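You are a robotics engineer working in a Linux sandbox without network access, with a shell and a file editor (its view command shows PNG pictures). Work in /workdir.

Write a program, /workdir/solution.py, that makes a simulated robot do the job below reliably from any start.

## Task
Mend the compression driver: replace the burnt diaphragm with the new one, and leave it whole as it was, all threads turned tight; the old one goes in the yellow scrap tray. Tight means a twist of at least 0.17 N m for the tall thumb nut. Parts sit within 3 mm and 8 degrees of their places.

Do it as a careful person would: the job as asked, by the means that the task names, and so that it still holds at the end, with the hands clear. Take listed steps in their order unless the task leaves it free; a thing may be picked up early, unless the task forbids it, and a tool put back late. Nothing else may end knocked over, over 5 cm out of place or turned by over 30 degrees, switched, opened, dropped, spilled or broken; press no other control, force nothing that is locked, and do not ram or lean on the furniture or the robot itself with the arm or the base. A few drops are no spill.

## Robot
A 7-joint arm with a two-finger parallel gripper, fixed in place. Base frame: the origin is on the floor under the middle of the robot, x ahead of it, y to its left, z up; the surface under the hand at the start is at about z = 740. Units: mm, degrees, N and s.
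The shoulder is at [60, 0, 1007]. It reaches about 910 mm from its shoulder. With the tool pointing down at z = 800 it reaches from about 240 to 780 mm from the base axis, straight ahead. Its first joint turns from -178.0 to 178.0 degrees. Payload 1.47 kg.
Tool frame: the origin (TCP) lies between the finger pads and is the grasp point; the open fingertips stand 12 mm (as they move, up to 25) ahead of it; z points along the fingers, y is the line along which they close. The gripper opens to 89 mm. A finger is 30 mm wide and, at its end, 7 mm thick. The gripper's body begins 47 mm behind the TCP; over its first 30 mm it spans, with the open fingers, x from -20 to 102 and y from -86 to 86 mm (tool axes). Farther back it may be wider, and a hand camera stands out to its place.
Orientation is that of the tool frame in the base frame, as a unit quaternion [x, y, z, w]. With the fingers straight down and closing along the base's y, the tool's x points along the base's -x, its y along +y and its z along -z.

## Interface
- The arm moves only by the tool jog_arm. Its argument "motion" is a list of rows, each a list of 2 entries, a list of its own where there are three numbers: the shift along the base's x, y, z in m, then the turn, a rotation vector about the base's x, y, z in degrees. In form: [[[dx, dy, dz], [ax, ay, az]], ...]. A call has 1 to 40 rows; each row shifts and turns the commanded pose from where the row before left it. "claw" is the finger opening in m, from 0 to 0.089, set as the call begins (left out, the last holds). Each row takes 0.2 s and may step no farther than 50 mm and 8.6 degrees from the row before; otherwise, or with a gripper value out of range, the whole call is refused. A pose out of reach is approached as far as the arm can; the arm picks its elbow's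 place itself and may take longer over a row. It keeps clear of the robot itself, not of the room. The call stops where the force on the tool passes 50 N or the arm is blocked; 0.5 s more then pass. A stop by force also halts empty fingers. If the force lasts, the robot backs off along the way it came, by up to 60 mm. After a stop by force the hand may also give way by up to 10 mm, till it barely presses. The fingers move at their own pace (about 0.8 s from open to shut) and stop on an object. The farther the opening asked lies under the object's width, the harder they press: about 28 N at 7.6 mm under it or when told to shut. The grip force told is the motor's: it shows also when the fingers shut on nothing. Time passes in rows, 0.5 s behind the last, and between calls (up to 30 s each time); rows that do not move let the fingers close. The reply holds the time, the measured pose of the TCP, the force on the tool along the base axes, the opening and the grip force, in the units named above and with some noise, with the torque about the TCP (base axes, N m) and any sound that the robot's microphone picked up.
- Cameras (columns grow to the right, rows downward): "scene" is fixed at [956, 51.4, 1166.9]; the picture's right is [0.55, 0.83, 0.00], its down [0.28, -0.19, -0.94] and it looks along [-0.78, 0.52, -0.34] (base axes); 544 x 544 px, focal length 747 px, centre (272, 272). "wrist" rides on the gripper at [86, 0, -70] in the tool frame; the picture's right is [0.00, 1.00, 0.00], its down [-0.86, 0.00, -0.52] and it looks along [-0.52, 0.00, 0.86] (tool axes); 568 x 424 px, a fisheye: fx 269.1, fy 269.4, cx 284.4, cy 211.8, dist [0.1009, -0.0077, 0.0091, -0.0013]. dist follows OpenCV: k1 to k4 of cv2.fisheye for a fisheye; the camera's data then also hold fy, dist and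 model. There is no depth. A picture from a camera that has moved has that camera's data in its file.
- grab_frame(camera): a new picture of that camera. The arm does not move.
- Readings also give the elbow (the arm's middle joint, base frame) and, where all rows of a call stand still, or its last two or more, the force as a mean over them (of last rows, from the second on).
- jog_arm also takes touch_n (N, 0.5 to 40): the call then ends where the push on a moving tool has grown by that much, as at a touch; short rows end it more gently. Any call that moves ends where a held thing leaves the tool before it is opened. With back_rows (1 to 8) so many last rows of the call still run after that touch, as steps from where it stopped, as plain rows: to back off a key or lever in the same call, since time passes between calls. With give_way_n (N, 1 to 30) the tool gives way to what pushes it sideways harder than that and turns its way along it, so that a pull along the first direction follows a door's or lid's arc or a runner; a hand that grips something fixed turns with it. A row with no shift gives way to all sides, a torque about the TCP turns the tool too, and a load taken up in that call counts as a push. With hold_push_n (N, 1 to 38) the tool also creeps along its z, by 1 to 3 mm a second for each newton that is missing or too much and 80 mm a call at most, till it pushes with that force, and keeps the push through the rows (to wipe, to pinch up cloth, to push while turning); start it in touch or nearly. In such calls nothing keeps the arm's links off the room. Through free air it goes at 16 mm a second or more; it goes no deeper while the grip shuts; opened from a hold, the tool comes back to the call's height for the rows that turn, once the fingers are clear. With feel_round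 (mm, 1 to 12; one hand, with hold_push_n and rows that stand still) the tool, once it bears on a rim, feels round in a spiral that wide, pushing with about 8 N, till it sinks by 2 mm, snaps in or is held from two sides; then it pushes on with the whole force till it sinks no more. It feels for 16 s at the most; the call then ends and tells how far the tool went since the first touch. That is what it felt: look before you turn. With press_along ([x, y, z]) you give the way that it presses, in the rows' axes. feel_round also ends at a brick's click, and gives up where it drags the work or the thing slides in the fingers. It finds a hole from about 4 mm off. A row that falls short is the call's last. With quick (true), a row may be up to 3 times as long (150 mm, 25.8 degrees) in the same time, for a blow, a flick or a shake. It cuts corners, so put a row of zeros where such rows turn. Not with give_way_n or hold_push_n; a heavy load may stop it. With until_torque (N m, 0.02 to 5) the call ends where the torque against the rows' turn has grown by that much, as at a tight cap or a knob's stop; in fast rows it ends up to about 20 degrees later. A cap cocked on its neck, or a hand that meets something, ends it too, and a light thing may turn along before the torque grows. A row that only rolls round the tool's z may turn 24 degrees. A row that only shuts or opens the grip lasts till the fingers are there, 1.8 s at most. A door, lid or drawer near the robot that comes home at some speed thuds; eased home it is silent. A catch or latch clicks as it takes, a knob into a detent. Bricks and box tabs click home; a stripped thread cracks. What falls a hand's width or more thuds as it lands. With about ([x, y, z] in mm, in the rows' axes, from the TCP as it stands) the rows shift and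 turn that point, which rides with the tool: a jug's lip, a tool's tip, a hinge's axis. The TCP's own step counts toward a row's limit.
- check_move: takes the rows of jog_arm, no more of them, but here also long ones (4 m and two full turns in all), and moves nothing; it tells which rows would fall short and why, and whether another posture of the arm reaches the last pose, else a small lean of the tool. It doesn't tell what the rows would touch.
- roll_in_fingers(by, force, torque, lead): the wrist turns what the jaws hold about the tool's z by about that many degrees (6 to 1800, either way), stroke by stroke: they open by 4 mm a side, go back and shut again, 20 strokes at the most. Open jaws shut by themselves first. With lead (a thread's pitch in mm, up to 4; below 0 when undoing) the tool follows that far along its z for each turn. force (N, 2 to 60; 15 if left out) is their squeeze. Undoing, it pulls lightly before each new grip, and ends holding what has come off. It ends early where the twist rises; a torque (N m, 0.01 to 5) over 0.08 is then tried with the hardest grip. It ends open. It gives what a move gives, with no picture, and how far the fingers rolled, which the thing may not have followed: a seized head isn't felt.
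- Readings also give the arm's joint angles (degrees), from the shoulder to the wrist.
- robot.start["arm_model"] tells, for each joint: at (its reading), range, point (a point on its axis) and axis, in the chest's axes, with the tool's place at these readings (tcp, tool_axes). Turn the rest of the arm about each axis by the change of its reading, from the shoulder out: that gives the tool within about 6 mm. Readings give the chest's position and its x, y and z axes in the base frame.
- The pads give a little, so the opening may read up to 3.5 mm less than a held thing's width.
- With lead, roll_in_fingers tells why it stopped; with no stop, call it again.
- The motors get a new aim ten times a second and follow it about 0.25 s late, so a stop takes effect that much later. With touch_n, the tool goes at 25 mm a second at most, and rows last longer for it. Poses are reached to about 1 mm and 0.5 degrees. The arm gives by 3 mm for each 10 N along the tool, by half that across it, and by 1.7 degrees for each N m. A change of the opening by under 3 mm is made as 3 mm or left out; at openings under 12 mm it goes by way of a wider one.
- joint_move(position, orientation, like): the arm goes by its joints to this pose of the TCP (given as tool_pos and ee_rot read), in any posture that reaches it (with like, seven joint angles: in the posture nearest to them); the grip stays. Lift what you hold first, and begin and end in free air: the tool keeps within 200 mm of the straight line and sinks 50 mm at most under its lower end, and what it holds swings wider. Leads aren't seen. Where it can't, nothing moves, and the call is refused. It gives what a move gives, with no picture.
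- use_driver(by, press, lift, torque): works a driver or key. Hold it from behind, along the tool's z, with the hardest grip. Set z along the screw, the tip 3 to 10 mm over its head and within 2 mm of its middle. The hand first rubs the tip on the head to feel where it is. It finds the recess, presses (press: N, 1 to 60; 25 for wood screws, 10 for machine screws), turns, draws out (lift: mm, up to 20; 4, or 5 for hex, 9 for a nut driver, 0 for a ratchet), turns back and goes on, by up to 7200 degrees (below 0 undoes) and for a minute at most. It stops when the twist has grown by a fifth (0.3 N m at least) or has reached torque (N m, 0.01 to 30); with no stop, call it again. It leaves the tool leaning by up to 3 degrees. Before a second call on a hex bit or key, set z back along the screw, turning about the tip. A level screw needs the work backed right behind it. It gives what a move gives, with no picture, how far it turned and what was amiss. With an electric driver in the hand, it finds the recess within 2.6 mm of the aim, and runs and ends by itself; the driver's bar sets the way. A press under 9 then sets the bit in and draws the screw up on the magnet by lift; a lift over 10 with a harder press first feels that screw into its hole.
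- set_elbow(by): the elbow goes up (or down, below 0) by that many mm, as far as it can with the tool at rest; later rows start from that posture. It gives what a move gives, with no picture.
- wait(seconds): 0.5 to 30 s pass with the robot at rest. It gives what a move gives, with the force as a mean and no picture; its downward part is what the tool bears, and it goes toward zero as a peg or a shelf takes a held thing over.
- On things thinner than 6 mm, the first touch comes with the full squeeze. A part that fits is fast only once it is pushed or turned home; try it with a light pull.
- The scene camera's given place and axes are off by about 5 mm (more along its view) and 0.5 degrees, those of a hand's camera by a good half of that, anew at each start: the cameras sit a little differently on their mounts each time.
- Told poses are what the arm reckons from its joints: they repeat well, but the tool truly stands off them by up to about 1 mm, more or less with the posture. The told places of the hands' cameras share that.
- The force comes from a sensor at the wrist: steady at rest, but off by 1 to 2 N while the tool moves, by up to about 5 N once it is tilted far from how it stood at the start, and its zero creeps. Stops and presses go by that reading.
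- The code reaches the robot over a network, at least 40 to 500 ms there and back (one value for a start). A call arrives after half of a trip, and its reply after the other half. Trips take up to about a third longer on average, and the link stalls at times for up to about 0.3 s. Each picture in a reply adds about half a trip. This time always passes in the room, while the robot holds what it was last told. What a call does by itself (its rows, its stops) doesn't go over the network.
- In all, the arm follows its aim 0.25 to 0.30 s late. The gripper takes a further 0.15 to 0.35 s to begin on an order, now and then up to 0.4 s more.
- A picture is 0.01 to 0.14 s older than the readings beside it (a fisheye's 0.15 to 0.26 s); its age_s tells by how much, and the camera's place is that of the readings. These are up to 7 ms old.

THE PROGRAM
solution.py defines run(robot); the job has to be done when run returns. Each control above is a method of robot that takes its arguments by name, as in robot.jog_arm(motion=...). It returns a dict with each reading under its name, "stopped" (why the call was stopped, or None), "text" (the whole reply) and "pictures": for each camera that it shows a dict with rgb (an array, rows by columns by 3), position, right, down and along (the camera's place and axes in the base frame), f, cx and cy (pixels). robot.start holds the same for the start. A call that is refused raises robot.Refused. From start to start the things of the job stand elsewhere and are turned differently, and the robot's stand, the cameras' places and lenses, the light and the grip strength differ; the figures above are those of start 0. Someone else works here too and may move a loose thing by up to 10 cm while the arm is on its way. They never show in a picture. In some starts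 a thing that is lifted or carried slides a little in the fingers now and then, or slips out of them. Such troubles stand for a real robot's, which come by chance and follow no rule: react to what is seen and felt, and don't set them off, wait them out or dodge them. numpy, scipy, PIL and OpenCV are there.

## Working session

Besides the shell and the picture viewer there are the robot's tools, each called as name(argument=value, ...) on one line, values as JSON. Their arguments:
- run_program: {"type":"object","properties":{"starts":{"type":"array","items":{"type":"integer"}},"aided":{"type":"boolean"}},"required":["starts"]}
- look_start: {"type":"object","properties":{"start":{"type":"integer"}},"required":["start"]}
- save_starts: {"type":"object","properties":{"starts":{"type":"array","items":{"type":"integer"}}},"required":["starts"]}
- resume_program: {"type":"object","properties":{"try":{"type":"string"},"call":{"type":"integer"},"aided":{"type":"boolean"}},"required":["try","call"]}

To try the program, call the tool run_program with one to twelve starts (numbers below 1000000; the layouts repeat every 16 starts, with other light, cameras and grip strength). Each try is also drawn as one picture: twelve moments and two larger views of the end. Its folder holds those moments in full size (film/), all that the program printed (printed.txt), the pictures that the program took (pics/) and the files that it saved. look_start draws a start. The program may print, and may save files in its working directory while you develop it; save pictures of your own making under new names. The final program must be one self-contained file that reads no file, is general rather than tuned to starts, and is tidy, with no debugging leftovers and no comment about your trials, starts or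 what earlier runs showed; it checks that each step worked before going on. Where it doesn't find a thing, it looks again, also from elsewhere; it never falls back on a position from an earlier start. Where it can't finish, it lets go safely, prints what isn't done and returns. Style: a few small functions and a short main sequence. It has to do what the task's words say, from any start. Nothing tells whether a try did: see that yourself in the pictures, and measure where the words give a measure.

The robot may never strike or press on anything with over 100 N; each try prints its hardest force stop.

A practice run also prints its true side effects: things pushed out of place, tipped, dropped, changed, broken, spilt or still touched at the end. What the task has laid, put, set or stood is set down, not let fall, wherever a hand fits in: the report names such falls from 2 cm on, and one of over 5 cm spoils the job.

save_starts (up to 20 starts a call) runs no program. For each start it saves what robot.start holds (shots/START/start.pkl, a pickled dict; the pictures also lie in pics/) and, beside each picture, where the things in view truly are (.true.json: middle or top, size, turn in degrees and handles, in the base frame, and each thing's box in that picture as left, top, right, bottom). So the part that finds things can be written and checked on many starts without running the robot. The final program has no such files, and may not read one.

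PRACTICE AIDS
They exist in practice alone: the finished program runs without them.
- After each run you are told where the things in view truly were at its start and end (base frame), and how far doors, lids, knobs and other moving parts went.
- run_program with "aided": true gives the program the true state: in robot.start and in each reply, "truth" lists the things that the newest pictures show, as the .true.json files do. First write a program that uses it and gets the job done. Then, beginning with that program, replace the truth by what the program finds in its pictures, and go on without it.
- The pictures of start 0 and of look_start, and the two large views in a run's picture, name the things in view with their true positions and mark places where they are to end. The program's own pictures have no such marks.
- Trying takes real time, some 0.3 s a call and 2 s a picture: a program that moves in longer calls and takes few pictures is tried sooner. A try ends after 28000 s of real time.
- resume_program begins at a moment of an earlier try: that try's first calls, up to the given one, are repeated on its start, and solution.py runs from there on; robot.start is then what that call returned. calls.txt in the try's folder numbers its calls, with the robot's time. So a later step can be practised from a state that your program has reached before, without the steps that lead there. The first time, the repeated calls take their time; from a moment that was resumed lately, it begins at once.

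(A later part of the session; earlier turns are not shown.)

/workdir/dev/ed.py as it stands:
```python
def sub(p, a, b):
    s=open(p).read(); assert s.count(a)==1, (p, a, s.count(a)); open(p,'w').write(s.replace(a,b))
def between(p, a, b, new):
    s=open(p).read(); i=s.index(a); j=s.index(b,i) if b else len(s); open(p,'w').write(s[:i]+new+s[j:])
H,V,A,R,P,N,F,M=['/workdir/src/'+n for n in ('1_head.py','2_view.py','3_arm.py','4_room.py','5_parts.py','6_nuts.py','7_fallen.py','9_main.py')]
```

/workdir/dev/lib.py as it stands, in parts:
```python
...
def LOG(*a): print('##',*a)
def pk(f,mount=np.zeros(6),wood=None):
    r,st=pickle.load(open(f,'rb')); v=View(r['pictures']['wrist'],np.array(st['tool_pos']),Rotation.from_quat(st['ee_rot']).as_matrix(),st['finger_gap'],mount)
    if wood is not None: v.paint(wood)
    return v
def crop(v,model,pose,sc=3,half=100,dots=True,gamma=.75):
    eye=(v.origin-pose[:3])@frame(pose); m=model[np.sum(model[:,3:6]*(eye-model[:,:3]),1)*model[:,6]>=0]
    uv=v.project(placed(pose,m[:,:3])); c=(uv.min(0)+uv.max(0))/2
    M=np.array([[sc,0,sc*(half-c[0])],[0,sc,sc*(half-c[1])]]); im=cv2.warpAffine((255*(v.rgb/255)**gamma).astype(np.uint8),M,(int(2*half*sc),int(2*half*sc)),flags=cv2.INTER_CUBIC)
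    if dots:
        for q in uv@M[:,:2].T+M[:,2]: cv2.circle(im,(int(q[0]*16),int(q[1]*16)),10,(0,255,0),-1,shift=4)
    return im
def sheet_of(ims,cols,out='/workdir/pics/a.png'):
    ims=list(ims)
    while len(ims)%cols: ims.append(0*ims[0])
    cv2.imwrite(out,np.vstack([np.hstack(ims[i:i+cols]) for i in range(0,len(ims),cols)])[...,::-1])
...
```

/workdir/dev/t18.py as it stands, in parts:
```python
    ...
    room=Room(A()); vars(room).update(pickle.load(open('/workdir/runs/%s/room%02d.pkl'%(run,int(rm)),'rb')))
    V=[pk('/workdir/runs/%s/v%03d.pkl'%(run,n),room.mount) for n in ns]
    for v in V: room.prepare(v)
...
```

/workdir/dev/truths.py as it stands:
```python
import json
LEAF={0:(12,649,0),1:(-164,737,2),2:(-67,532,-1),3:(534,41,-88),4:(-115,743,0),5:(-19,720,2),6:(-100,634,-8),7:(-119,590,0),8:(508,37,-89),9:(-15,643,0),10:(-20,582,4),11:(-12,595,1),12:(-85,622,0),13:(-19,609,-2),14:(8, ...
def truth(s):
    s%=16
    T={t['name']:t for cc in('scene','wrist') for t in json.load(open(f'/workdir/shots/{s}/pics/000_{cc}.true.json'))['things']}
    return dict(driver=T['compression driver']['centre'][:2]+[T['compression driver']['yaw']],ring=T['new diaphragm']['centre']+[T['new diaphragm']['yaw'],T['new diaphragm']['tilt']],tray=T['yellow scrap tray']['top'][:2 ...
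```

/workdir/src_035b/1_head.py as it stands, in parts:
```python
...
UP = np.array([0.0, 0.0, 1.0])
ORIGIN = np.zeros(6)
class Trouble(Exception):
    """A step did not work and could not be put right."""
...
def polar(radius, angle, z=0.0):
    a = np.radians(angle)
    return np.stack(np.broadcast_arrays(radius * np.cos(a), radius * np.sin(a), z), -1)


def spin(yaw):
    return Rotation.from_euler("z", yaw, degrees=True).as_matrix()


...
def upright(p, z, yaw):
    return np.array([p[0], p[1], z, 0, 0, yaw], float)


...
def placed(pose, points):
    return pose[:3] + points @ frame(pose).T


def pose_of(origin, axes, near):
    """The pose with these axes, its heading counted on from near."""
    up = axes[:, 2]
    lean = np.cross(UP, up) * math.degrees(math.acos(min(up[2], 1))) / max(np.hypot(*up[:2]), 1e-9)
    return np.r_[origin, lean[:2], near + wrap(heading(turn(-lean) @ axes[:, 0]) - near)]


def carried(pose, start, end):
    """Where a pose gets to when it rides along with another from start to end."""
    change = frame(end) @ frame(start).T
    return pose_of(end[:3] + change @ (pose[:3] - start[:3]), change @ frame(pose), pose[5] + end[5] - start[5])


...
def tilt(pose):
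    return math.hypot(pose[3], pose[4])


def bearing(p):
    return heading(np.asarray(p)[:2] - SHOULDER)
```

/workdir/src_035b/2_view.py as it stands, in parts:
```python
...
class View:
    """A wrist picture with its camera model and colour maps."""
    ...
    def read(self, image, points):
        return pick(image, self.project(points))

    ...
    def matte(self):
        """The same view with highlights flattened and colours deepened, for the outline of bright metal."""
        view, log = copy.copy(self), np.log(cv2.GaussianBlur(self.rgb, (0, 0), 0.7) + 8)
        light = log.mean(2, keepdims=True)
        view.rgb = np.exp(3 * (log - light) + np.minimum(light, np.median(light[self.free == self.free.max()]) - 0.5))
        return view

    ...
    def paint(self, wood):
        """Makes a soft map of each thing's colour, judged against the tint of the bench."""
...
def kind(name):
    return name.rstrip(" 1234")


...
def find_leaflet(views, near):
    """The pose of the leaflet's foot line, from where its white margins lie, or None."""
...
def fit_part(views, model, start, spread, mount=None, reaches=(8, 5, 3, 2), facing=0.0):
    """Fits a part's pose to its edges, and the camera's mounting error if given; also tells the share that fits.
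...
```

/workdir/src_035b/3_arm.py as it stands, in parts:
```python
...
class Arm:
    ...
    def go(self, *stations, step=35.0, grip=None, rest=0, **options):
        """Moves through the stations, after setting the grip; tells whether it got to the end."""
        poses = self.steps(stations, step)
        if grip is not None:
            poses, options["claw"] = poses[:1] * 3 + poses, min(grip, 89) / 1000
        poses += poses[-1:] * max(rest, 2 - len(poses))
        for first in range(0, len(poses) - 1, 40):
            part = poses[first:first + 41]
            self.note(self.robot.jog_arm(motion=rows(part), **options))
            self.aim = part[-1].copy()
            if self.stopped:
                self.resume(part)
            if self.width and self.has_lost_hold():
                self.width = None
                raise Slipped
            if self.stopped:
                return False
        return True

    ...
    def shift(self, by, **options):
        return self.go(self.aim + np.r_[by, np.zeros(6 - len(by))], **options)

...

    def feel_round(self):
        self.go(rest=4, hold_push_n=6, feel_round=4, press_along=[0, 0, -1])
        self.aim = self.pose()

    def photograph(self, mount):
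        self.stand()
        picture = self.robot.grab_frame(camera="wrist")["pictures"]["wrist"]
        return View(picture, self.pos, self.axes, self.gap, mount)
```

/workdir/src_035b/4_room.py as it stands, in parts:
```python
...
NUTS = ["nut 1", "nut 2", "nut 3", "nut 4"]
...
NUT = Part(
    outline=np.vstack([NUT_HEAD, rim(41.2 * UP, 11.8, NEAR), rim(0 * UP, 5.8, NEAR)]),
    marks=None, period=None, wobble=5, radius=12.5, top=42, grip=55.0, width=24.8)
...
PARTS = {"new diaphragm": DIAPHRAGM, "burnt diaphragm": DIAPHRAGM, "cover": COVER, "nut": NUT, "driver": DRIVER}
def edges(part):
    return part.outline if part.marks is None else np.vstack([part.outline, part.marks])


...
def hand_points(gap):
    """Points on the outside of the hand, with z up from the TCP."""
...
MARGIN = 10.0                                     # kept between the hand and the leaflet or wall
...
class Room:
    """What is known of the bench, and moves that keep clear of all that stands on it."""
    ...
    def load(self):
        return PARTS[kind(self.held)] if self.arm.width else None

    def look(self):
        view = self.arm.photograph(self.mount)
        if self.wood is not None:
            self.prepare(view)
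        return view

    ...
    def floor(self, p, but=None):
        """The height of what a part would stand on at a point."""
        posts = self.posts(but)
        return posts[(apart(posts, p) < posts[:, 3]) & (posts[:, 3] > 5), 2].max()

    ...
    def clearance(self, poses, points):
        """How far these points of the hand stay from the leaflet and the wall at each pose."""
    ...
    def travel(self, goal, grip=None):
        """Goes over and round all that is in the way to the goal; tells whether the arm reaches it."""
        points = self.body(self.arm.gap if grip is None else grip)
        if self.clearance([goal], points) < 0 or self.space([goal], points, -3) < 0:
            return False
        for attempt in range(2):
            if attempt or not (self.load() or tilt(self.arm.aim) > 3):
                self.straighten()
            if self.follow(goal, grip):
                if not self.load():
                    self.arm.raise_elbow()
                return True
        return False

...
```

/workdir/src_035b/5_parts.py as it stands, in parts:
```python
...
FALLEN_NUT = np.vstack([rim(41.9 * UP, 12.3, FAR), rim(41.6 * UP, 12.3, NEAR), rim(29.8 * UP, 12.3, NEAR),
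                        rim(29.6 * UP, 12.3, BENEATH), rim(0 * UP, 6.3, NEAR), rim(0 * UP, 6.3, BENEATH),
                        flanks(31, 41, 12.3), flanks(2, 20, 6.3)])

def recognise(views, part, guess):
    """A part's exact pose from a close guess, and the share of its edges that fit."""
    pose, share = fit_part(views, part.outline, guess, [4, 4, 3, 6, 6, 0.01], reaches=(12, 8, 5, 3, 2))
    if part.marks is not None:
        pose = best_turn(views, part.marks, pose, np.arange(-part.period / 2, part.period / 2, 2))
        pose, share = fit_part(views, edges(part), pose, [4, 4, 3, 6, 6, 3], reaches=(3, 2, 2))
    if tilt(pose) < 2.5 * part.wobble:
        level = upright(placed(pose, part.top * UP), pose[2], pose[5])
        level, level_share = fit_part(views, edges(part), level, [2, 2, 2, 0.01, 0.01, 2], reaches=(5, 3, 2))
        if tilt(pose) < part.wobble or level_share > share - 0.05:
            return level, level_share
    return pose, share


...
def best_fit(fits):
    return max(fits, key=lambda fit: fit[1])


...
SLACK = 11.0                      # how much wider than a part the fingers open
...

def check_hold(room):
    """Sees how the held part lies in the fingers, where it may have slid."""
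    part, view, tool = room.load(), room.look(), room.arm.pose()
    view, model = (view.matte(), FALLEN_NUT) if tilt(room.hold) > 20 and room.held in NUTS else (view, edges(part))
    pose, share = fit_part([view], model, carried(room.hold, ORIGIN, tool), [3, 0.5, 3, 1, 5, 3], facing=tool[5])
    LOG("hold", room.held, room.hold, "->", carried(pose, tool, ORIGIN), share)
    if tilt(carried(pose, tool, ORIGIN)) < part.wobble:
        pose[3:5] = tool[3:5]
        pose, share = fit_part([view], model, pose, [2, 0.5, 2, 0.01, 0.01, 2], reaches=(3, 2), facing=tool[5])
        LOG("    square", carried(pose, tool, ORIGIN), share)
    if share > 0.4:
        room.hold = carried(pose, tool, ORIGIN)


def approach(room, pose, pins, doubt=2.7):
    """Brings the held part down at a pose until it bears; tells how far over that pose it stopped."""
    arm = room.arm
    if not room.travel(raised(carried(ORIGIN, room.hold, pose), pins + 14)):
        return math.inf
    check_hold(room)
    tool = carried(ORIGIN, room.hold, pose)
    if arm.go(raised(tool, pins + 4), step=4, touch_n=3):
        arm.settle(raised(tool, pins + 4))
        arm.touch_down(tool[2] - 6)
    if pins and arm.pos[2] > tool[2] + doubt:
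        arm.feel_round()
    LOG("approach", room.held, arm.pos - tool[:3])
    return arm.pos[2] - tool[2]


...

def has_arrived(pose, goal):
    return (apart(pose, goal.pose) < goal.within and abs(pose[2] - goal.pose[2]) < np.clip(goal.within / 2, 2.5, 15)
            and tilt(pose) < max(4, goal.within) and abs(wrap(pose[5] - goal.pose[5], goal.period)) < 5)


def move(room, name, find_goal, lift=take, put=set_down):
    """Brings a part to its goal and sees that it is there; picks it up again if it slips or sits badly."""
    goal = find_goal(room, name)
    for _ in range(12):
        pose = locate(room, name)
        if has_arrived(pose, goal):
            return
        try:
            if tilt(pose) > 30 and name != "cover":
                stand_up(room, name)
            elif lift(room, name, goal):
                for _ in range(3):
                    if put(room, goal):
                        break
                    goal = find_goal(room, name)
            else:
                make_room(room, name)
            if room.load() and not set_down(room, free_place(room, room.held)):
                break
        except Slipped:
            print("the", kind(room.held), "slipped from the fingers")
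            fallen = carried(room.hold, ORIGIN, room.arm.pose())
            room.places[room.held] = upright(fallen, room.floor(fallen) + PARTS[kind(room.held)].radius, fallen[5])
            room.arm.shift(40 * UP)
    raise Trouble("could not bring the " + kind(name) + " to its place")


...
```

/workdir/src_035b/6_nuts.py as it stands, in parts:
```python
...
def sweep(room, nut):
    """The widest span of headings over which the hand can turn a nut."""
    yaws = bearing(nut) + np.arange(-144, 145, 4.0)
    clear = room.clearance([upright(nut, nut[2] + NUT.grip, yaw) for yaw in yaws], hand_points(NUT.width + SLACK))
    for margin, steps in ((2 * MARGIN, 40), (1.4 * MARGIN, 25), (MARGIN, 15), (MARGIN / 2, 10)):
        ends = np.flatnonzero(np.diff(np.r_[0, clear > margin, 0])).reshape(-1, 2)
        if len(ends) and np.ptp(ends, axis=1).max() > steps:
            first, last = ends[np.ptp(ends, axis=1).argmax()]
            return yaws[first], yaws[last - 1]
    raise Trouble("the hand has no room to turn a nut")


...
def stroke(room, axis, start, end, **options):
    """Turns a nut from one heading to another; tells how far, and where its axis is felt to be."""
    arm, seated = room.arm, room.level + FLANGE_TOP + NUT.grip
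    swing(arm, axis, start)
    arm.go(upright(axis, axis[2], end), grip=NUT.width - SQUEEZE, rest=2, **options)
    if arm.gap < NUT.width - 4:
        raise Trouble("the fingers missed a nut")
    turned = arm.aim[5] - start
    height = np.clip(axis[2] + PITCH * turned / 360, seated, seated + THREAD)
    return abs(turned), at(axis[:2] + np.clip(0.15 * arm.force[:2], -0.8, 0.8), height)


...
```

```bash
cd /workdir && for f in runs/0{29,30,35,36}_*/log.txt; do grep -B1 -A1 "feel_round" $f | grep -v "^--" | awk -v f=$(echo $f | cut -d/ -f2) '/feel_round/{match($0,/-> \[[^]]*\]/); p=substr($0,RSTART,RLENGTH); i=index($0,"the tool went"); t=$2-t0; printf "%s %s %s %.0fs %s | ", f, q, p, t, substr($0,i,110); next} /^## approach/{print $3,$4,$5,$6,$7,$8; next} {match($0,/\] 0 .*-> \[[^]]*\]/); s=$0; sub(/.*-> /,"",s); sub(/\].*/,"]",s); q=s; t0=$2}'; done | cut -c1-260; cat > /tmp/sw.py <<'E'
exec(open('/workdir/dev/lib.py').read())
class A: pass
for run in ('036_start172','034_start12','036_start180'):
    d=pickle.load(open('/workdir/runs/%s/room03.pkl'%run,'rb')); room=Room(None); vars(room).update(d)
    for n in NUTS:
        nut=room.places[n]; yaws=bearing(nut)+np.arange(-144,145,8.0)
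        c=room.clearance([upright(nut,nut[2]+NUT.grip,y) for y in yaws],hand_points(NUT.width+SLACK))
        if c.min()<10: print(run,n,np.round(c).astype(int).tolist())
E
python3 /tmp/sw.py
```

```text
030_start138 [375.2, 570.3, 844.5] -> [374.5, 571.2, 844.1] 18s the tool went since the first touch: [-1.1, 0.6, -0.2]'] | cover [-0.95 1.32 6.21]  
030_start139 [252.2, 459.7, 860.2] -> [251.0, 457.9, 856.8] 8s the tool went since the first touch: [-1.1, -1.8, -3.4]'] | nut 1 [-1.15 -1.64 0.09] 
035_start158 [-51.2, 351.4, 814.8] -> [-47.9, 352.2, 803.2] 6s the tool went since the first touch: [3.4, 0.8, -11.3]'] | nut 1 [3.33 1.15 4.81] 
035_start158 [-50.2, 349.9, 814.2] -> [-52.9, 346.4, 803.1] 6s the tool went since the first touch: [-2.6, -3.9, -11.3]'] | nut 1 [-2.61 -2.89 6.45] 
035_start161 [151.6, 518.5, 854.4] -> [151.1, 518.8, 839.0] 19s the tool went since the first touch: [-0.2, -0.4, -0.4]'] | cover [-0.41 -0.14 -0.53]  
035_start162 [-102.2, 410.2, 806.3] -> [-99.2, 416.1, 804.3] 17s the tool went since the first touch: [3.0, 5.7, -2.0]'] | nut 4 [2.75 6.5 1. ]
036_start170 [-51.3, 353.3, 805.9] -> [-54.0, 356.7, 802.3] 17s the tool went since the first touch: [-2.7, 3.3, -1.0]'] | nut 1 [-2.72 4.78 2.62] 
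036_start170 [3.0, 350.0, 815.2] -> [5.3, 345.9, 803.4] 7s the tool went since the first touch: [2.2, -4.0, -11.8]'] | nut 2 [ 1.93 -5.26 4.49]
036_start170 [2.9, 351.5, 814.9] -> [2.4, 354.4, 803.4] 7s the tool went since the first touch: [-0.7, 2.7, -11.5]'] | nut 2 [-0.85 3.51 4.89] 
036_start170 [3.0, 351.5, 814.9] -> [1.3, 347.6, 803.5] 6s the tool went since the first touch: [-1.7, -4.0, -11.4]'] | nut 2 [-1.95 -3.29 4.99] 
036_start170 [3.3, 351.4, 814.9] -> [2.1, 347.8, 803.3] 5s the tool went since the first touch: [-1.2, -4.0, -11.4]'] | nut 2 [-1.15 -3.09 4.79] 
036_start170 [3.4, 351.0, 814.8] -> [5.6, 348.8, 803.5] 5s the tool went since the first touch: [2.3, -2.4, -11.4]'] | nut 2 [ 2.35 -2.09 4.99]
036_start170 [3.9, 349.7, 814.2] -> [4.9, 351.8, 803.0] 8s the tool went since the first touch: [1.1, 0.5, -0.1]'] | nut 2 [0.77 1.89 4.96] 
036_start176 [330.2, 473.2, 859.4] -> [329.4, 470.4, 856.1] 17s the tool went since the first touch: [-0.2, -2.4, -0.8]'] | nut 2 [-0.71 -2.25 -1.03] 
036_start178 [-47.0, 349.2, 815.1] -> [-48.2, 346.8, 803.5] 5s the tool went since the first touch: [-1.0, -2.7, -11.4]'] | nut 2 [-1.67 -2.38 4.03] 
036_start178 [-46.9, 349.7, 815.0] -> [-45.6, 347.7, 803.5] 5s the tool went since the first touch: [1.3, -2.0, -11.4]'] | nut 2 [ 0.93 -1.48 4.03]
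036_start178 [-46.9, 349.1, 812.7] -> [-45.1, 346.3, 803.1] 18s the tool went since the first touch: [1.8, -2.6, -0.4]'] | nut 2 [ 1.43 -2.88 3.63]
036_start178 [-44.6, 344.9, 812.3] -> [-44.8, 344.5, 802.6] 3s the tool went since the first touch: [0.0, -0.8, -9.5]'] | nut 2 [ 0.63 -1.11 6.42]
036_start178 [-46.5, 349.7, 811.8] -> [-47.0, 350.8, 802.4] 3s the tool went since the first touch: [-0.4, 0.9, -9.0]'] | nut 2 [-0.79 2.58 0.47] 
036_start178 [-103.2, 407.6, 809.2] -> [-104.6, 409.4, 802.0] 18s the tool went since the first touch: [-1.7, 1.4, -0.8]'] | nut 4 [-1.75 2.16 -1.8 ]
036_start179 [315.5, -310.7, 818.5] -> [315.7, -310.3, 815.3] 18s the tool went since the first touch: [0.3, 0.6, 0.0]'] | new diaphragm [0.66 0.16 1.1 ]
036_start172 nut 1 [48, 49, 48, 49, 50, 49, 48, 50, 53, 52, 46, 42, 39, 36, 31, 29, 30, 29, 31, 35, 39, 41, 35, 22, 10, 0, 1, 0, 5, 16, 29, 42, 49, 44, 40, 39, 33]
036_start172 nut 3 [43, 42, 40, 38, 37, 37, 37, 35, 35, 36, 35, 36, 38, 30, 20, 11, 4, -2, -5, -6, -5, -6, -5, -2, 2, 9, 18, 26, 21, 17, 16, 17, 16, 16, 20, 30, 37]
036_start172 nut 4 [4, 4, 6, 8, 5, 3, 5, 6, 5, 4, 9, 6, 2, 8, 5, 2, -2, -4, -5, -5, -5, -4, 4, -4, -15, -25, -34, -36, -36, -33, -20, -9, 0, 9, 4, 4, 7]
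034_start12 nut 1 [53, 56, 55, 56, 57, 56, 55, 56, 59, 59, 53, 49, 46, 43, 38, 36, 37, 36, 37, 41, 45, 47, 43, 30, 18, 7, 4, 4, 7, 18, 30, 43, 54, 51, 47, 45, 40]
034_start12 nut 3 [42, 42, 40, 38, 36, 36, 36, 35, 34, 35, 34, 35, 37, 30, 19, 10, 3, -2, -6, -7, -6, -7, -6, -3, 2, 8, 17, 28, 29, 25, 23, 24, 24, 24, 27, 37, 36]
034_start12 nut 4 [11, 10, 13, 16, 13, 11, 13, 13, 12, 11, 15, 14, 10, 12, 13, 9, 6, 3, 2, 2, 2, 2, 7, 5, -6, -16, -25, -30, -30, -31, -19, -7, 2, 12, 12, 10, 14]
036_start180 nut 4 [34, 33, 35, 35, 34, 34, 36, 40, 39, 33, 27, 24, 23, 17, 14, 15, 14, 16, 22, 23, 26, 25, 11, -1, -12, -11, -11, -4, 7, 19, 32, 36, 30, 25, 23, 20, 15]
```

```bash
cd /workdir && for s in 035_start158 036_start170 036_start178; do echo $s; grep -E "^## (hold|    square|approach|=====)| picture" runs/$s/log.txt | awk '/ picture/{p=$1; next} /hold/{printf "%s ", p} {print}' | sed -n '4,40p' | grep -v "=====" | head -n 15| cut -c1-150; done; python3 - <<'E'
import re,glob,numpy as np
Z=[]
for f in sorted(glob.glob('/workdir/runs/03[056]_*/log.txt')):
    L=open(f).read()
    for m in re.finditer(r'## hold (nut) \d \[([^]]*)\] -> \[([^]]*)\] (\S+)\n(?:##     square \[([^]]*)\] (\S+)\n)?',L):
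        a=np.array(m[2].split(),float); b=np.array((m[5] or m[3]).split(),float)
        if np.hypot(a[3],a[4])<10: Z.append([b[0],b[2]+55,float(m[6] or m[4]),np.hypot(b[3],b[4]),int(f.split('start')[1].split('/')[0])])
Z=np.array(Z); print(len(Z)); print(np.percentile(Z[:,:3],[1,5,25,50,75,95,99],axis=0).round(2))
print(Z[(abs(Z[:,1])>2.5)|(abs(Z[:,0])>2)].round(1).tolist())
E
```

```text
035_start158
97 ## hold nut 1 [ -0.  -0. -55.   0.   0.   0.] -> [  2.69   0.23 -50.57  -0.48   0.38   0.  ] 0.56
##     square [  3.25   0.47 -50.19  -0.     0.     0.  ] 0.61
## approach nut 1 [3.33 1.15 4.81]
106 ## hold nut 1 [  3.25   0.47 -50.19  -0.     0.     0.  ] -> [ -1.5    0.66 -48.71  -0.11   7.93  -0.01] 0.64
## approach nut 1 [-2.61 -2.89  6.45]
113 ## hold nut 1 [ -1.5    0.66 -48.71  -0.11   7.93  -0.01] -> [ -6.79   0.67 -53.    -0.37  11.43   0.01] 0.77
## approach nut 1 [-0.39  0.03  0.81]
165 ## hold nut 2 [ -0.  -0. -55.   0.   0.   0.] -> [ -0.1    0.25 -54.85  -0.38   0.37   0.  ] 0.85
##     square [ -0.     0.47 -54.98  -0.     0.     0.  ] 0.85
## approach nut 2 [ 0.01  0.41 -0.08]
231 ## hold nut 4 [ -0.  -0. -55.   0.   0.   0.] -> [  0.39   0.15 -54.3   -0.27   0.11  -0.  ] 0.71
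##     square [  0.51   0.3  -54.24  -0.     0.    -0.  ] 0.7
## approach nut 4 [-0.59 -0.21  0.46]
286 ## hold nut 3 [ -0.  -0. -55.   0.   0.   0.] -> [  1.15   0.28 -54.48  -0.44  -0.18  -0.  ] 0.67
##     square [  1.07   0.52 -54.43  -0.     0.    -0.  ] 0.67
036_start170
91 ## hold nut 1 [ -0.  -0. -55.   0.   0.   0.] -> [  2.45   0.18 -52.38  -0.27  -0.26   0.01] 0.48
##     square [  3.05   0.29 -51.48  -0.     0.     0.01] 0.48
## approach nut 1 [-2.72  4.78  2.62]
151 ## hold nut 2 [ -0.  -0. -55.   0.   0.   0.] -> [  2.51   0.26 -51.17  -0.25   0.93   0.01] 0.48
##     square [  3.59   0.34 -50.71  -0.     0.     0.01] 0.48
## approach nut 2 [ 1.93 -5.26  4.49]
158 ## hold nut 2 [  3.59   0.34 -50.71  -0.     0.     0.01] -> [  2.61   0.3  -49.98  -0.41   2.73   0.01] 0.56
##     square [  3.83   0.18 -50.31   0.     0.     0.01] 0.47
## approach nut 2 [-0.85  3.51  4.89]
165 ## hold nut 2 [  3.83   0.18 -50.31   0.     0.     0.01] -> [  2.46   0.27 -49.94   0.14   2.41   0.01] 0.52
##     square [  3.51   0.22 -50.57   0.     0.     0.01] 0.38
## approach nut 2 [-1.95 -3.29  4.99]
172 ## hold nut 2 [  3.83   0.18 -50.31   0.     0.     0.01] -> [  1.87   0.27 -49.22   0.03   3.24   0.01] 0.53
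##     square [  2.43   0.26 -48.43   0.    -0.     0.01] 0.34
## approach nut 2 [-1.15 -3.09  4.79]
036_start178
101 ## hold nut 1 [ -0.  -0. -55.   0.   0.   0.] -> [ -0.14   0.3  -55.35  -0.28   0.12  -0.  ] 0.89
##     square [ -0.12   0.51 -55.38  -0.     0.    -0.  ] 0.89
## approach nut 1 [ 0.24  0.85 -0.08]
239 ## hold nut 2 [ -0.  -0. -55.   0.   0.   0.] -> [  2.74   0.3  -51.08  -0.21   0.19   0.  ] 0.52
##     square [  3.19   0.44 -50.67  -0.     0.     0.  ] 0.56
## approach nut 2 [-1.67 -2.38  4.03]
248 ## hold nut 2 [  3.19   0.44 -50.67  -0.     0.     0.  ] -> [  1.85   0.49 -49.68  -0.     2.67   0.01] 0.61
##     square [  1.23   0.46 -50.97  -0.     0.     0.01] 0.29
## approach nut 2 [ 0.93 -1.48  4.03]
257 ## hold nut 2 [  3.19   0.44 -50.67  -0.     0.     0.  ] -> [  0.48   0.5  -50.07  -0.29   3.96  -0.  ] 0.57
##     square [  0.31   0.48 -50.48   0.     0.     0.01] 0.36
## approach nut 2 [ 1.43 -2.88  3.63]
266 ## hold nut 2 [  3.19   0.44 -50.67  -0.     0.     0.  ] -> [ -1.25   0.42 -47.86   0.21   9.81   0.  ] 0.57
## approach nut 2 [ 0.63 -1.11  6.42]
273 ## hold nut 2 [ -1.25   0.42 -47.86   0.21   9.81   0.  ] -> [ -6.31   0.48 -52.92   0.08  11.33   0.02] 0.74
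278
[[-1.77 -2.69  0.19]
 [-1.21 -1.14  0.48]
 [-0.44 -0.12  0.75]
 [ 0.09  0.41  0.82]
 [ 0.51  1.03  0.89]
 [ 1.37  2.34  0.95]
 [ 3.31  5.91  0.97]]
[[0.3, -3.0, 0.8, 0.0, 139.0], [-0.1, -2.6, 0.7, 0.0, 150.0], [3.2, 4.8, 0.6, 0.0, 158.0], [-1.5, 6.3, 0.6, 7.9, 158.0], [-6.8, 2.0, 0.8, 11.4, 158.0], [-1.0, -2.6, 0.9, 0.0, 161.0], [1.3, 3.0, 0.6, 0.0, 169.0], [3.0, 3.5, 0.5, 0.0, 170.0], [3.6, 4.3, 0.5, 0.0, 170.0], [3.8, 4.7, 0.5, 0.0, 170.0], [3.5, 4.4, 0.4, 0.0, 170.0], [2.4, 6.6, 0.3, 0.0, 170.0], [1.2, 5.8, 0.3, 0.0, 170.0], [-0.1, 4.9, 0.5, 5.8, 170.0], [0.6, -5.7, 0.9, 0.0, 176.0], [0.7, -2.9, 0.8, 0.0, 177.0], [3.2, 4.3, 0.6, 0.0, 178.0], [1.2, 4.0, 0.3, 0.0, 178.0], [0.3, 4.5, 0.4, 0.0, 178.0], [-1.2, 7.1, 0.6, 9.8, 178.0], [-6.3, 2.1, 0.7, 11.3, 178.0]]
```

```bash
cd /workdir && cat > /tmp/h1.py <<'E'
exec(open('/workdir/dev/lib.py').read())
items=[('035_start158',97,[3.25,.47,-50.19,0,0,0]),('035_start158',113,[-6.79,.67,-53,-.37,11.43,0]),('035_start158',165,[0,.47,-54.98,0,0,0]),('036_start170',91,[3.05,.29,-51.48,0,0,0]),('036_start170',151,[3.59,.34,-50.71,0,0,0]),('036_start178',239,[3.19,.44,-50.67,0,0,0]),('036_start178',273,[-6.31,.48,-52.92,0,11.33,0]),('036_start178',101,[-.12,.51,-55.38,0,0,0])]
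ims=[]
for run,n,h in items:
    d=pickle.load(open('/workdir/runs/%s/room03.pkl'%run,'rb')); v=pk('/workdir/runs/%s/v%03d.pkl'%(run,n),d['mount'])
    tool=pose_of(v.tool_pos,v.tool_axes*[1,-1,-1],0)
    im=crop(v,NUT.outline,carried(np.array(h,float),ORIGIN,tool),sc=3,half=58,gamma=.6); cv2.putText(im,'%s:%d'%(run[-3:],n),(3,16),0,.6,(255,255,0),1); ims.append(im)
sheet_of(ims,4)
E
python3 /tmp/h1.py
```

```text
(no output)
```

View /workdir/pics/a.png

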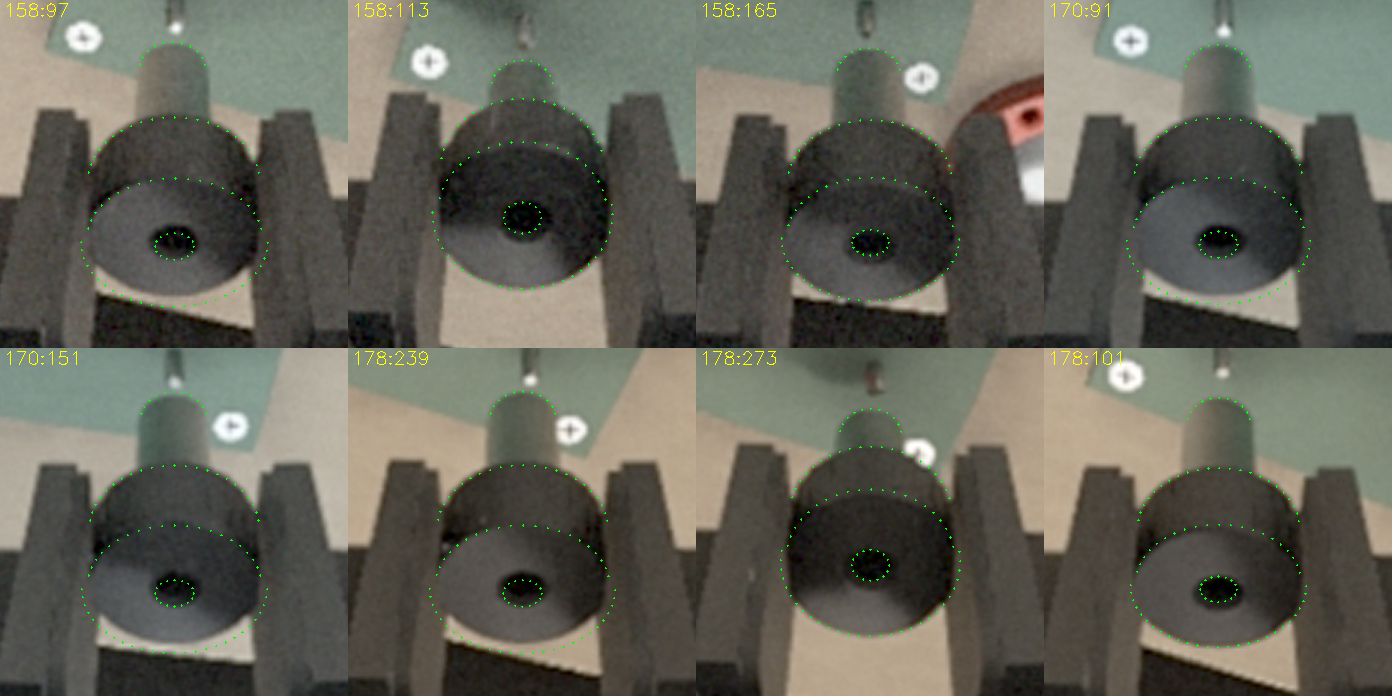

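```bash
cd /workdir && cat > /tmp/h2.py <<'E'
exec(open('/workdir/dev/lib.py').read())
from multiprocessing import Pool
jobs=[]
for f in sorted(glob.glob('/workdir/runs/03[0456]_*/log.txt')):
    d=f[:-8]; last=None; L=open(f).read().split('\n'); first=True
    for i,l in enumerate(L):
        if re.match(r'\d+ picture',l): last=int(l.split()[0])
        if l.startswith(('## grab','## off')): first=True
        m=re.match(r'## hold (.*?) \[([^]]*)\] -> \[([^]]*)\] (\S+)',l)
        if m:
            s=re.match(r'##     square \[([^]]*)\] (\S+)',L[i+1]); old=(np.array((s[1] if s else m[3]).split(),float),float(s[2] if s else m[4]))
            ap=next((re.match(r'## approach .*\[([^]]*)\]',x) for x in L[i:i+14] if x.startswith('## approach')),None)
            if first: jobs.append((d,last,m[1],np.array(m[2].split(),float),old,float(ap[1].split()[2]) if ap else np.nan))
            first=False
def new(view,name,hold,tool):
    part=PARTS[kind(name)]
    view,model=(view.matte(),FALLEN_NUT) if tilt(hold)>20 and name in NUTS else (view,edges(part))
    def fit(guess,lean):
        return best_fit(fit_part([view],model,carried(guess,ORIGIN,tool),[3,0.5,3,lean/5,lean,3],reaches=r,facing=tool[5]) for r in ((2,2),(4,3,2),(8,5,3,2)))
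    pose,share=fit(hold,5); h=carried(pose,tool,ORIGIN); free=(h,share)
    if tilt(h)<part.wobble:
        pose,share=fit(upright(placed(h,part.top*UP),h[2],h[5]),0.05)
    return carried(pose,tool,ORIGIN),share,free
def one(j):
    d,n,name,hold,old,ap=j
    v=pk(d+'/v%03d.pkl'%n,pickle.load(open(d+'/room03.pkl','rb'))['mount']); tool=pose_of(v.tool_pos,v.tool_axes*[1,-1,-1],0)
    t=time.process_time(); r=new(v,name,hold,tool); return r+(time.process_time()-t,)
with Pool(4) as p: res=p.map(one,jobs)
pickle.dump((jobs,res),open('/tmp/h2.pkl','wb'))
for k in ('nut','cover','diaphragm'):
    S=[(j,r) for j,r in zip(jobs,res) if k in j[2] and tilt(j[3])<10]
    o=np.array([[*(j[4][0]-j[3])[:3],j[4][1]] for j,r in S]); n=np.array([[*(r[0]-j[3])[:3],r[1]] for j,r in S])
    print(k,len(S),'time',np.mean([r[3] for j,r in S]).round(2)); print(' old',np.percentile(o,[2,16,50,84,98],axis=0).T.round(1).tolist()); print(' new',np.percentile(n,[2,16,50,84,98],axis=0).T.round(1).tolist())
for j,r in zip(jobs,res):
    if np.linalg.norm((r[0]-j[4][0])[:3])>1.8: print(j[0][-12:],j[1],j[2],'prior',j[3][[0,2,4]].round(1),'old',j[4][0][[0,2,4]].round(1),j[4][1],'new',r[0][[0,2,4]].round(1),round(r[1],2),'touch z',round(j[4][0][2]-j[5],1))
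E
OMP_NUM_THREADS=1 python3 /tmp/h2.py
```

```text
nut 333 time 0.54
 old [[-1.1, -0.6, 0.1, 0.7, 1.4], [-0.8, -0.4, -0.0, 0.3, 0.7], [-2.1, -0.4, 0.3, 0.9, 1.8], [0.3, 0.7, 0.8, 0.9, 1.0]]
 new [[-1.1, -0.6, 0.1, 0.7, 1.3], [-0.9, -0.5, -0.0, 0.4, 0.9], [-2.4, -0.4, 0.3, 0.9, 1.5], [0.7, 0.7, 0.8, 0.9, 1.0]]
cover 66 time 0.82
 old [[-0.9, -0.5, -0.1, 0.2, 0.4], [-1.0, -0.5, -0.0, 0.4, 0.8], [-0.5, -0.0, 0.3, 0.7, 1.0], [0.6, 0.6, 0.7, 0.8, 0.8]]
 new [[-0.9, -0.5, -0.1, 0.3, 0.4], [-1.0, -0.5, -0.0, 0.4, 0.8], [-0.3, -0.1, 0.4, 0.7, 1.1], [0.6, 0.6, 0.7, 0.8, 0.8]]
diaphragm 66 time 0.7
 old [[-0.3, 0.1, 0.6, 1.0, 1.2], [-1.2, -0.6, 0.0, 0.5, 0.9], [-0.2, 0.3, 0.5, 0.9, 1.3], [0.6, 0.6, 0.8, 0.8, 0.9]]
 new [[-0.3, 0.2, 0.6, 1.0, 1.3], [-1.2, -0.6, 0.0, 0.5, 0.9], [-0.2, 0.3, 0.5, 1.0, 1.4], [0.6, 0.7, 0.8, 0.8, 0.9]]
/034_start11 1001 nut 3 prior [  17.4   -2.8 -127. ] old [  17.4   -2.8 -127. ] 0.0 new [  16.2    1.  -130.5] 0.5 touch z -0.5
/034_start12 398 nut 1 prior [ 14.9 -48.6 -37. ] old [ 15.2 -46.9 -36.8] 0.14 new [ 15.3 -49.4 -40. ] 0.2 touch z -45.3
/034_start12 714 nut 3 prior [  20.5   -5.9 -119. ] old [  22.5   -6.7 -115.6] 0.34 new [  20.2   -2.7 -122. ] 0.59 touch z -4.8
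s/034_start5 689 nut 2 prior [-22.3 -40.7  54. ] old [-20.6 -37.2  56.4] 0.18 new [-20.6 -40.7  53.6] 0.35 touch z -42.0
035_start158 97 nut 1 prior [ -0. -55.   0.] old [  3.2 -50.2   0. ] 0.61 new [  0.2 -54.7   0. ] 0.81 touch z -55.0
035_start162 351 nut 4 prior [ -0. -55.   0.] old [  1.2 -55.7   0. ] 0.2 new [  0.2 -57.6  -0. ] 0.79 touch z -56.7
036_start169 146 nut 2 prior [ -0. -55.   0.] old [  1.3 -52.   -0. ] 0.58 new [ -0.8 -55.4  -0. ] 0.69 touch z -54.3
036_start170 91 nut 1 prior [ -0. -55.   0.] old [  3.  -51.5   0. ] 0.48 new [  0.7 -55.1   0. ] 0.8 touch z -54.1
036_start170 151 nut 2 prior [ -0. -55.   0.] old [  3.6 -50.7   0. ] 0.48 new [  0.2 -55.4   0. ] 0.85 touch z -55.2
036_start170 993 nut 1 prior [ 16.2 -48.8 -37.4] old [ 16.4 -46.4 -38.2] 0.09 new [ 15.7 -48.5 -39.1] 0.26 touch z -44.2
036_start176 127 nut 1 prior [ 18.8 -45.2 -44.6] old [ 18.8 -45.2 -44.6] 0.0 new [ 21.4 -41.3 -41.5] 0.59 touch z -42.8
036_start178 239 nut 2 prior [ -0. -55.   0.] old [  3.2 -50.7   0. ] 0.56 new [  0.3 -55.1   0. ] 0.8 touch z -54.7
```

```bash
cd /workdir && sed -n 1,25p dev/truths.py | cut -c1-160; cat > /tmp/l2.py <<'E'
exec(open('/workdir/dev/lib.py').read())
from multiprocessing import Pool
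T={0:(12,649,0),1:(-164,737,2),2:(-67,532,-1),3:(534,41,-88),4:(-115,743,0),5:(-19,720,2),6:(-100,634,-8),7:(-119,590,0),8:(508,37,-89),9:(-15,643,0),10:(-20,582,4),11:(-12,595,1),12:(-85,622,0),13:(-19,609,-2),14:(8,557,1),15:(-101,588,1)}
def one(f):
    s=int(f.split('start')[1].split('/')[0]); d=pickle.load(open(f,'rb')); t=T[s%16]; foot=np.array([t[0],t[1],740])-polar(96.5,t[2]+90)
    vs=[View(*a,d['mount']) for a in d['overview'][:4]]
    for v in vs: v.paint(d['wood'])
    p=find_leaflet(vs,d['leaflet']); e=lambda p:np.r_[((p[:3]-foot)@spin(t[2]))[:2],p[5]-t[2]]
    return s,e(d['leaflet']),e(p) if p is not None else np.full(3,np.nan)
with Pool(4) as p: R=p.map(one,sorted(glob.glob('/workdir/runs/03[056]_*/room03.pkl')))
o=np.array([r[1] for r in R]); n=np.array([r[2] for r in R])
print('old',o.mean(0),o.std(0),abs(o).max(0)); print('new',n.mean(0),n.std(0),abs(n).max(0))
print([(r[0],r[1].round(1).tolist(),r[2].round(1).tolist()) for r in R if r[0]%16 in (12,)])
E
OMP_NUM_THREADS=1 python3 /tmp/l2.py
```

```text
import json
LEAF={0:(12,649,0),1:(-164,737,2),2:(-67,532,-1),3:(534,41,-88),4:(-115,743,0),5:(-19,720,2),6:(-100,634,-8),7:(-119,590,0),8:(508,37,-89),9:(-15,643,0),10:(-20
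def truth(s):
    s%=16
    T={t['name']:t for cc in('scene','wrist') for t in json.load(open(f'/workdir/shots/{s}/pics/000_{cc}.true.json'))['things']}
    return dict(driver=T['compression driver']['centre'][:2]+[T['compression driver']['yaw']],ring=T['new diaphragm']['centre']+[T['new diaphragm']['yaw'],T['ne
old [0.17 1.82 0.05] [1.61 1.9  0.58] [4.93 5.91 1.56]
new [0.5  2.51 0.01] [1.39 1.62 0.37] [4.1  6.28 0.99]
[(140, [-0.1, 2.6, 0.2], [0.4, 3.6, 0.1]), (172, [2.2, 4.8, -1.3], [1.4, 3.2, 0.3])]
```

```bash
cd /workdir && python3 - <<'E'
exec(open('dev/ed.py').read())
between(A,'    def feel_round(self):','    def photograph(self','''    def bear_down(self, lowest):
        """Goes on down step by step, after a touch that may have come early; tells whether it gets this low."""
        while self.pos[2] > lowest and self.force[2] < 3 and self.aim[2] > lowest - 4:
            self.shift(-1.5 * UP, rest=2)
        return self.pos[2] <= lowest

    def feel_round(self):
        """Feels for the hole or pin under the held part, then eases off, so that the aim is where the tool stands."""
        self.go(rest=4, hold_push_n=6, feel_round=4, press_along=[0, 0, -1])
        self.go(rest=2)
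        for _ in range(5):
            if np.linalg.norm(self.force) > 1.8:
                self.shift(0.45 * self.force, rest=2)
        self.aim = self.pose()

''')
between(P,'def check_hold(room):','def approach(','''def check_hold(room):
    """Sees how the held part lies in the fingers, where it may have slid.

    Near edges are tried as well as far ones, which may belong to the background.
    """
    part, view, tool = room.load(), room.look(), room.arm.pose()
    view, model = (view.matte(), FALLEN_NUT) if tilt(room.hold) > 20 and room.held in NUTS else (view, edges(part))

    def refit(hold, lean):
        guess, spread = carried(hold, ORIGIN, tool), [3, 0.5, 3, lean / 5, lean, 3]
        pose, share = best_fit(fit_part([view], model, guess, spread, reaches=reaches, facing=tool[5])
                               for reaches in ((2, 2), (4, 3, 2), (8, 5, 3, 2)))
        return carried(pose, tool, ORIGIN), share

    hold, share = refit(room.hold, 5)
    LOG("hold", room.held, room.hold, "->", hold, share)
    if tilt(hold) < part.wobble:
        hold, share = refit(righted(part, hold), 0.05)
        LOG("    square", hold, share)
    if share > 0.4:
        room.hold = hold


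''')
sub(P,'''        level = upright(placed(pose, part.top * UP), pose[2], pose[5])
        level, level_share = fit_part(views, edges(part), level, [2, 2, 2, 0.01, 0.01, 2], reaches=(5, 3, 2))
''','''        spread = [2, 2, 2, 0.01, 0.01, 2]
        level, level_share = fit_part(views, edges(part), righted(part, pose), spread, reaches=(5, 3, 2))
''')
sub(P,'''def recognise(views, part, guess):''','''def righted(part, pose):
    """The upright pose that has the part's top in the same place."""
    return upright(placed(pose, part.top * UP), pose[2], pose[5])


def recognise(views, part, guess):''')
sub(P,'''    if pins and arm.pos[2] > tool[2] + doubt:
''','''    if pins and not arm.bear_down(tool[2] + doubt):
''')
sub(P,'''            print("the", kind(room.held), "slipped from the fingers")
            fallen = carried(room.hold, ORIGIN, room.arm.pose())
            room.places[room.held] = upright(fallen, room.floor(fallen) + PARTS[kind(room.held)].radius, fallen[5])
            room.arm.shift(40 * UP)
''','''            note_slip(room, name)
''')
sub(P,'''def has_arrived(pose, goal):''','''def note_slip(room, name):
    """Notes where a part that has left the fingers has most likely come down, and lifts the hand clear of it."""
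    if room.held is not None and room.held not in room.places:
        name, fallen = room.held, carried(room.hold, ORIGIN, room.arm.pose())
        room.places[name] = upright(fallen, room.floor(fallen) + PARTS[kind(name)].radius, fallen[5])
    print("the", kind(name), "slipped from the fingers")
    room.arm.shift(40 * UP)


def has_arrived(pose, goal):''')
sub(N,'''        raise Trouble("the fingers missed a nut")
''','''        raise Slipped
''')
sub(N,'''    for margin, steps in ((2 * MARGIN, 40), (1.4 * MARGIN, 25), (MARGIN, 15), (MARGIN / 2, 10)):
        ends = np.flatnonzero(np.diff(np.r_[0, clear > margin, 0])).reshape(-1, 2)
''','''    for margin, steps in ((2, 40), (1.4, 25), (1, 15), (0.5, 10), (0.25, 10), (0, 10), (-0.4, 10)):
        ends = np.flatnonzero(np.diff(np.r_[0, clear > margin * MARGIN, 0])).reshape(-1, 2)
''')
sub(N,'''    """The widest span of headings over which the hand can turn a nut."""
''','''    """The widest span of headings over which the hand can turn a nut, with less margin where room is short."""
''')
sub(R,'''        if self.clearance([goal], points) < 0 or''','''        if self.clearance([goal], points) < -MARGIN / 2 or''')
E
sed -i 's/^def LOG.*/def LOG(*a): print("##",*a)/' dev/lib.py; cat > /tmp/sw.py <<'E'
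exec(open('/workdir/dev/lib.py').read())
for f in sorted(glob.glob('/workdir/runs/03[056]_*/room03.pkl')):
    d=pickle.load(open(f,'rb')); room=Room(None); vars(room).update(d)
    for n in NUTS:
        nut=room.places[n]; lo,hi=sweep(room,nut); yaws=np.arange(lo,hi+1,4)
        c=room.clearance([upright(nut,nut[2]+NUT.grip,y) for y in yaws],hand_points(NUT.width+SLACK))
        if c.min()<14: print(f.split('/')[3],n,round(hi-lo),round(c.min()),end=' | ')
E
python3 /tmp/sw.py
```

```text
030_start140 nut 4 124 5 | 036_start172 nut 4 92 3 | 
```

```bash
cd /workdir && (cat src/9_main.py; cat <<'E'

_approach, _seen, _rng = approach, {}, None
def approach(room, pose, pins, doubt=2.7):
    global _rng
    _rng = _rng or np.random.default_rng(int(abs(room.arm.pos[0] * 100)))
    key = room.held, pins
    if pins and key not in _seen:
        _seen[key] = 1
        if _rng.random() < 0.35: LOG("STRESS forced", key); return _approach(room, pose, pins, -3)
        by = polar(_rng.uniform(2, 3.5), _rng.uniform(0, 360)); LOG("STRESS off", key, by)
        return _approach(room, pose + np.r_[by, 0, 0, 0], pins, doubt)
    return _approach(room, pose, pins, doubt)
E
) > dev/e20.py && dev/build.sh dev/e20.py
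```

```text
1633 solution.py
```

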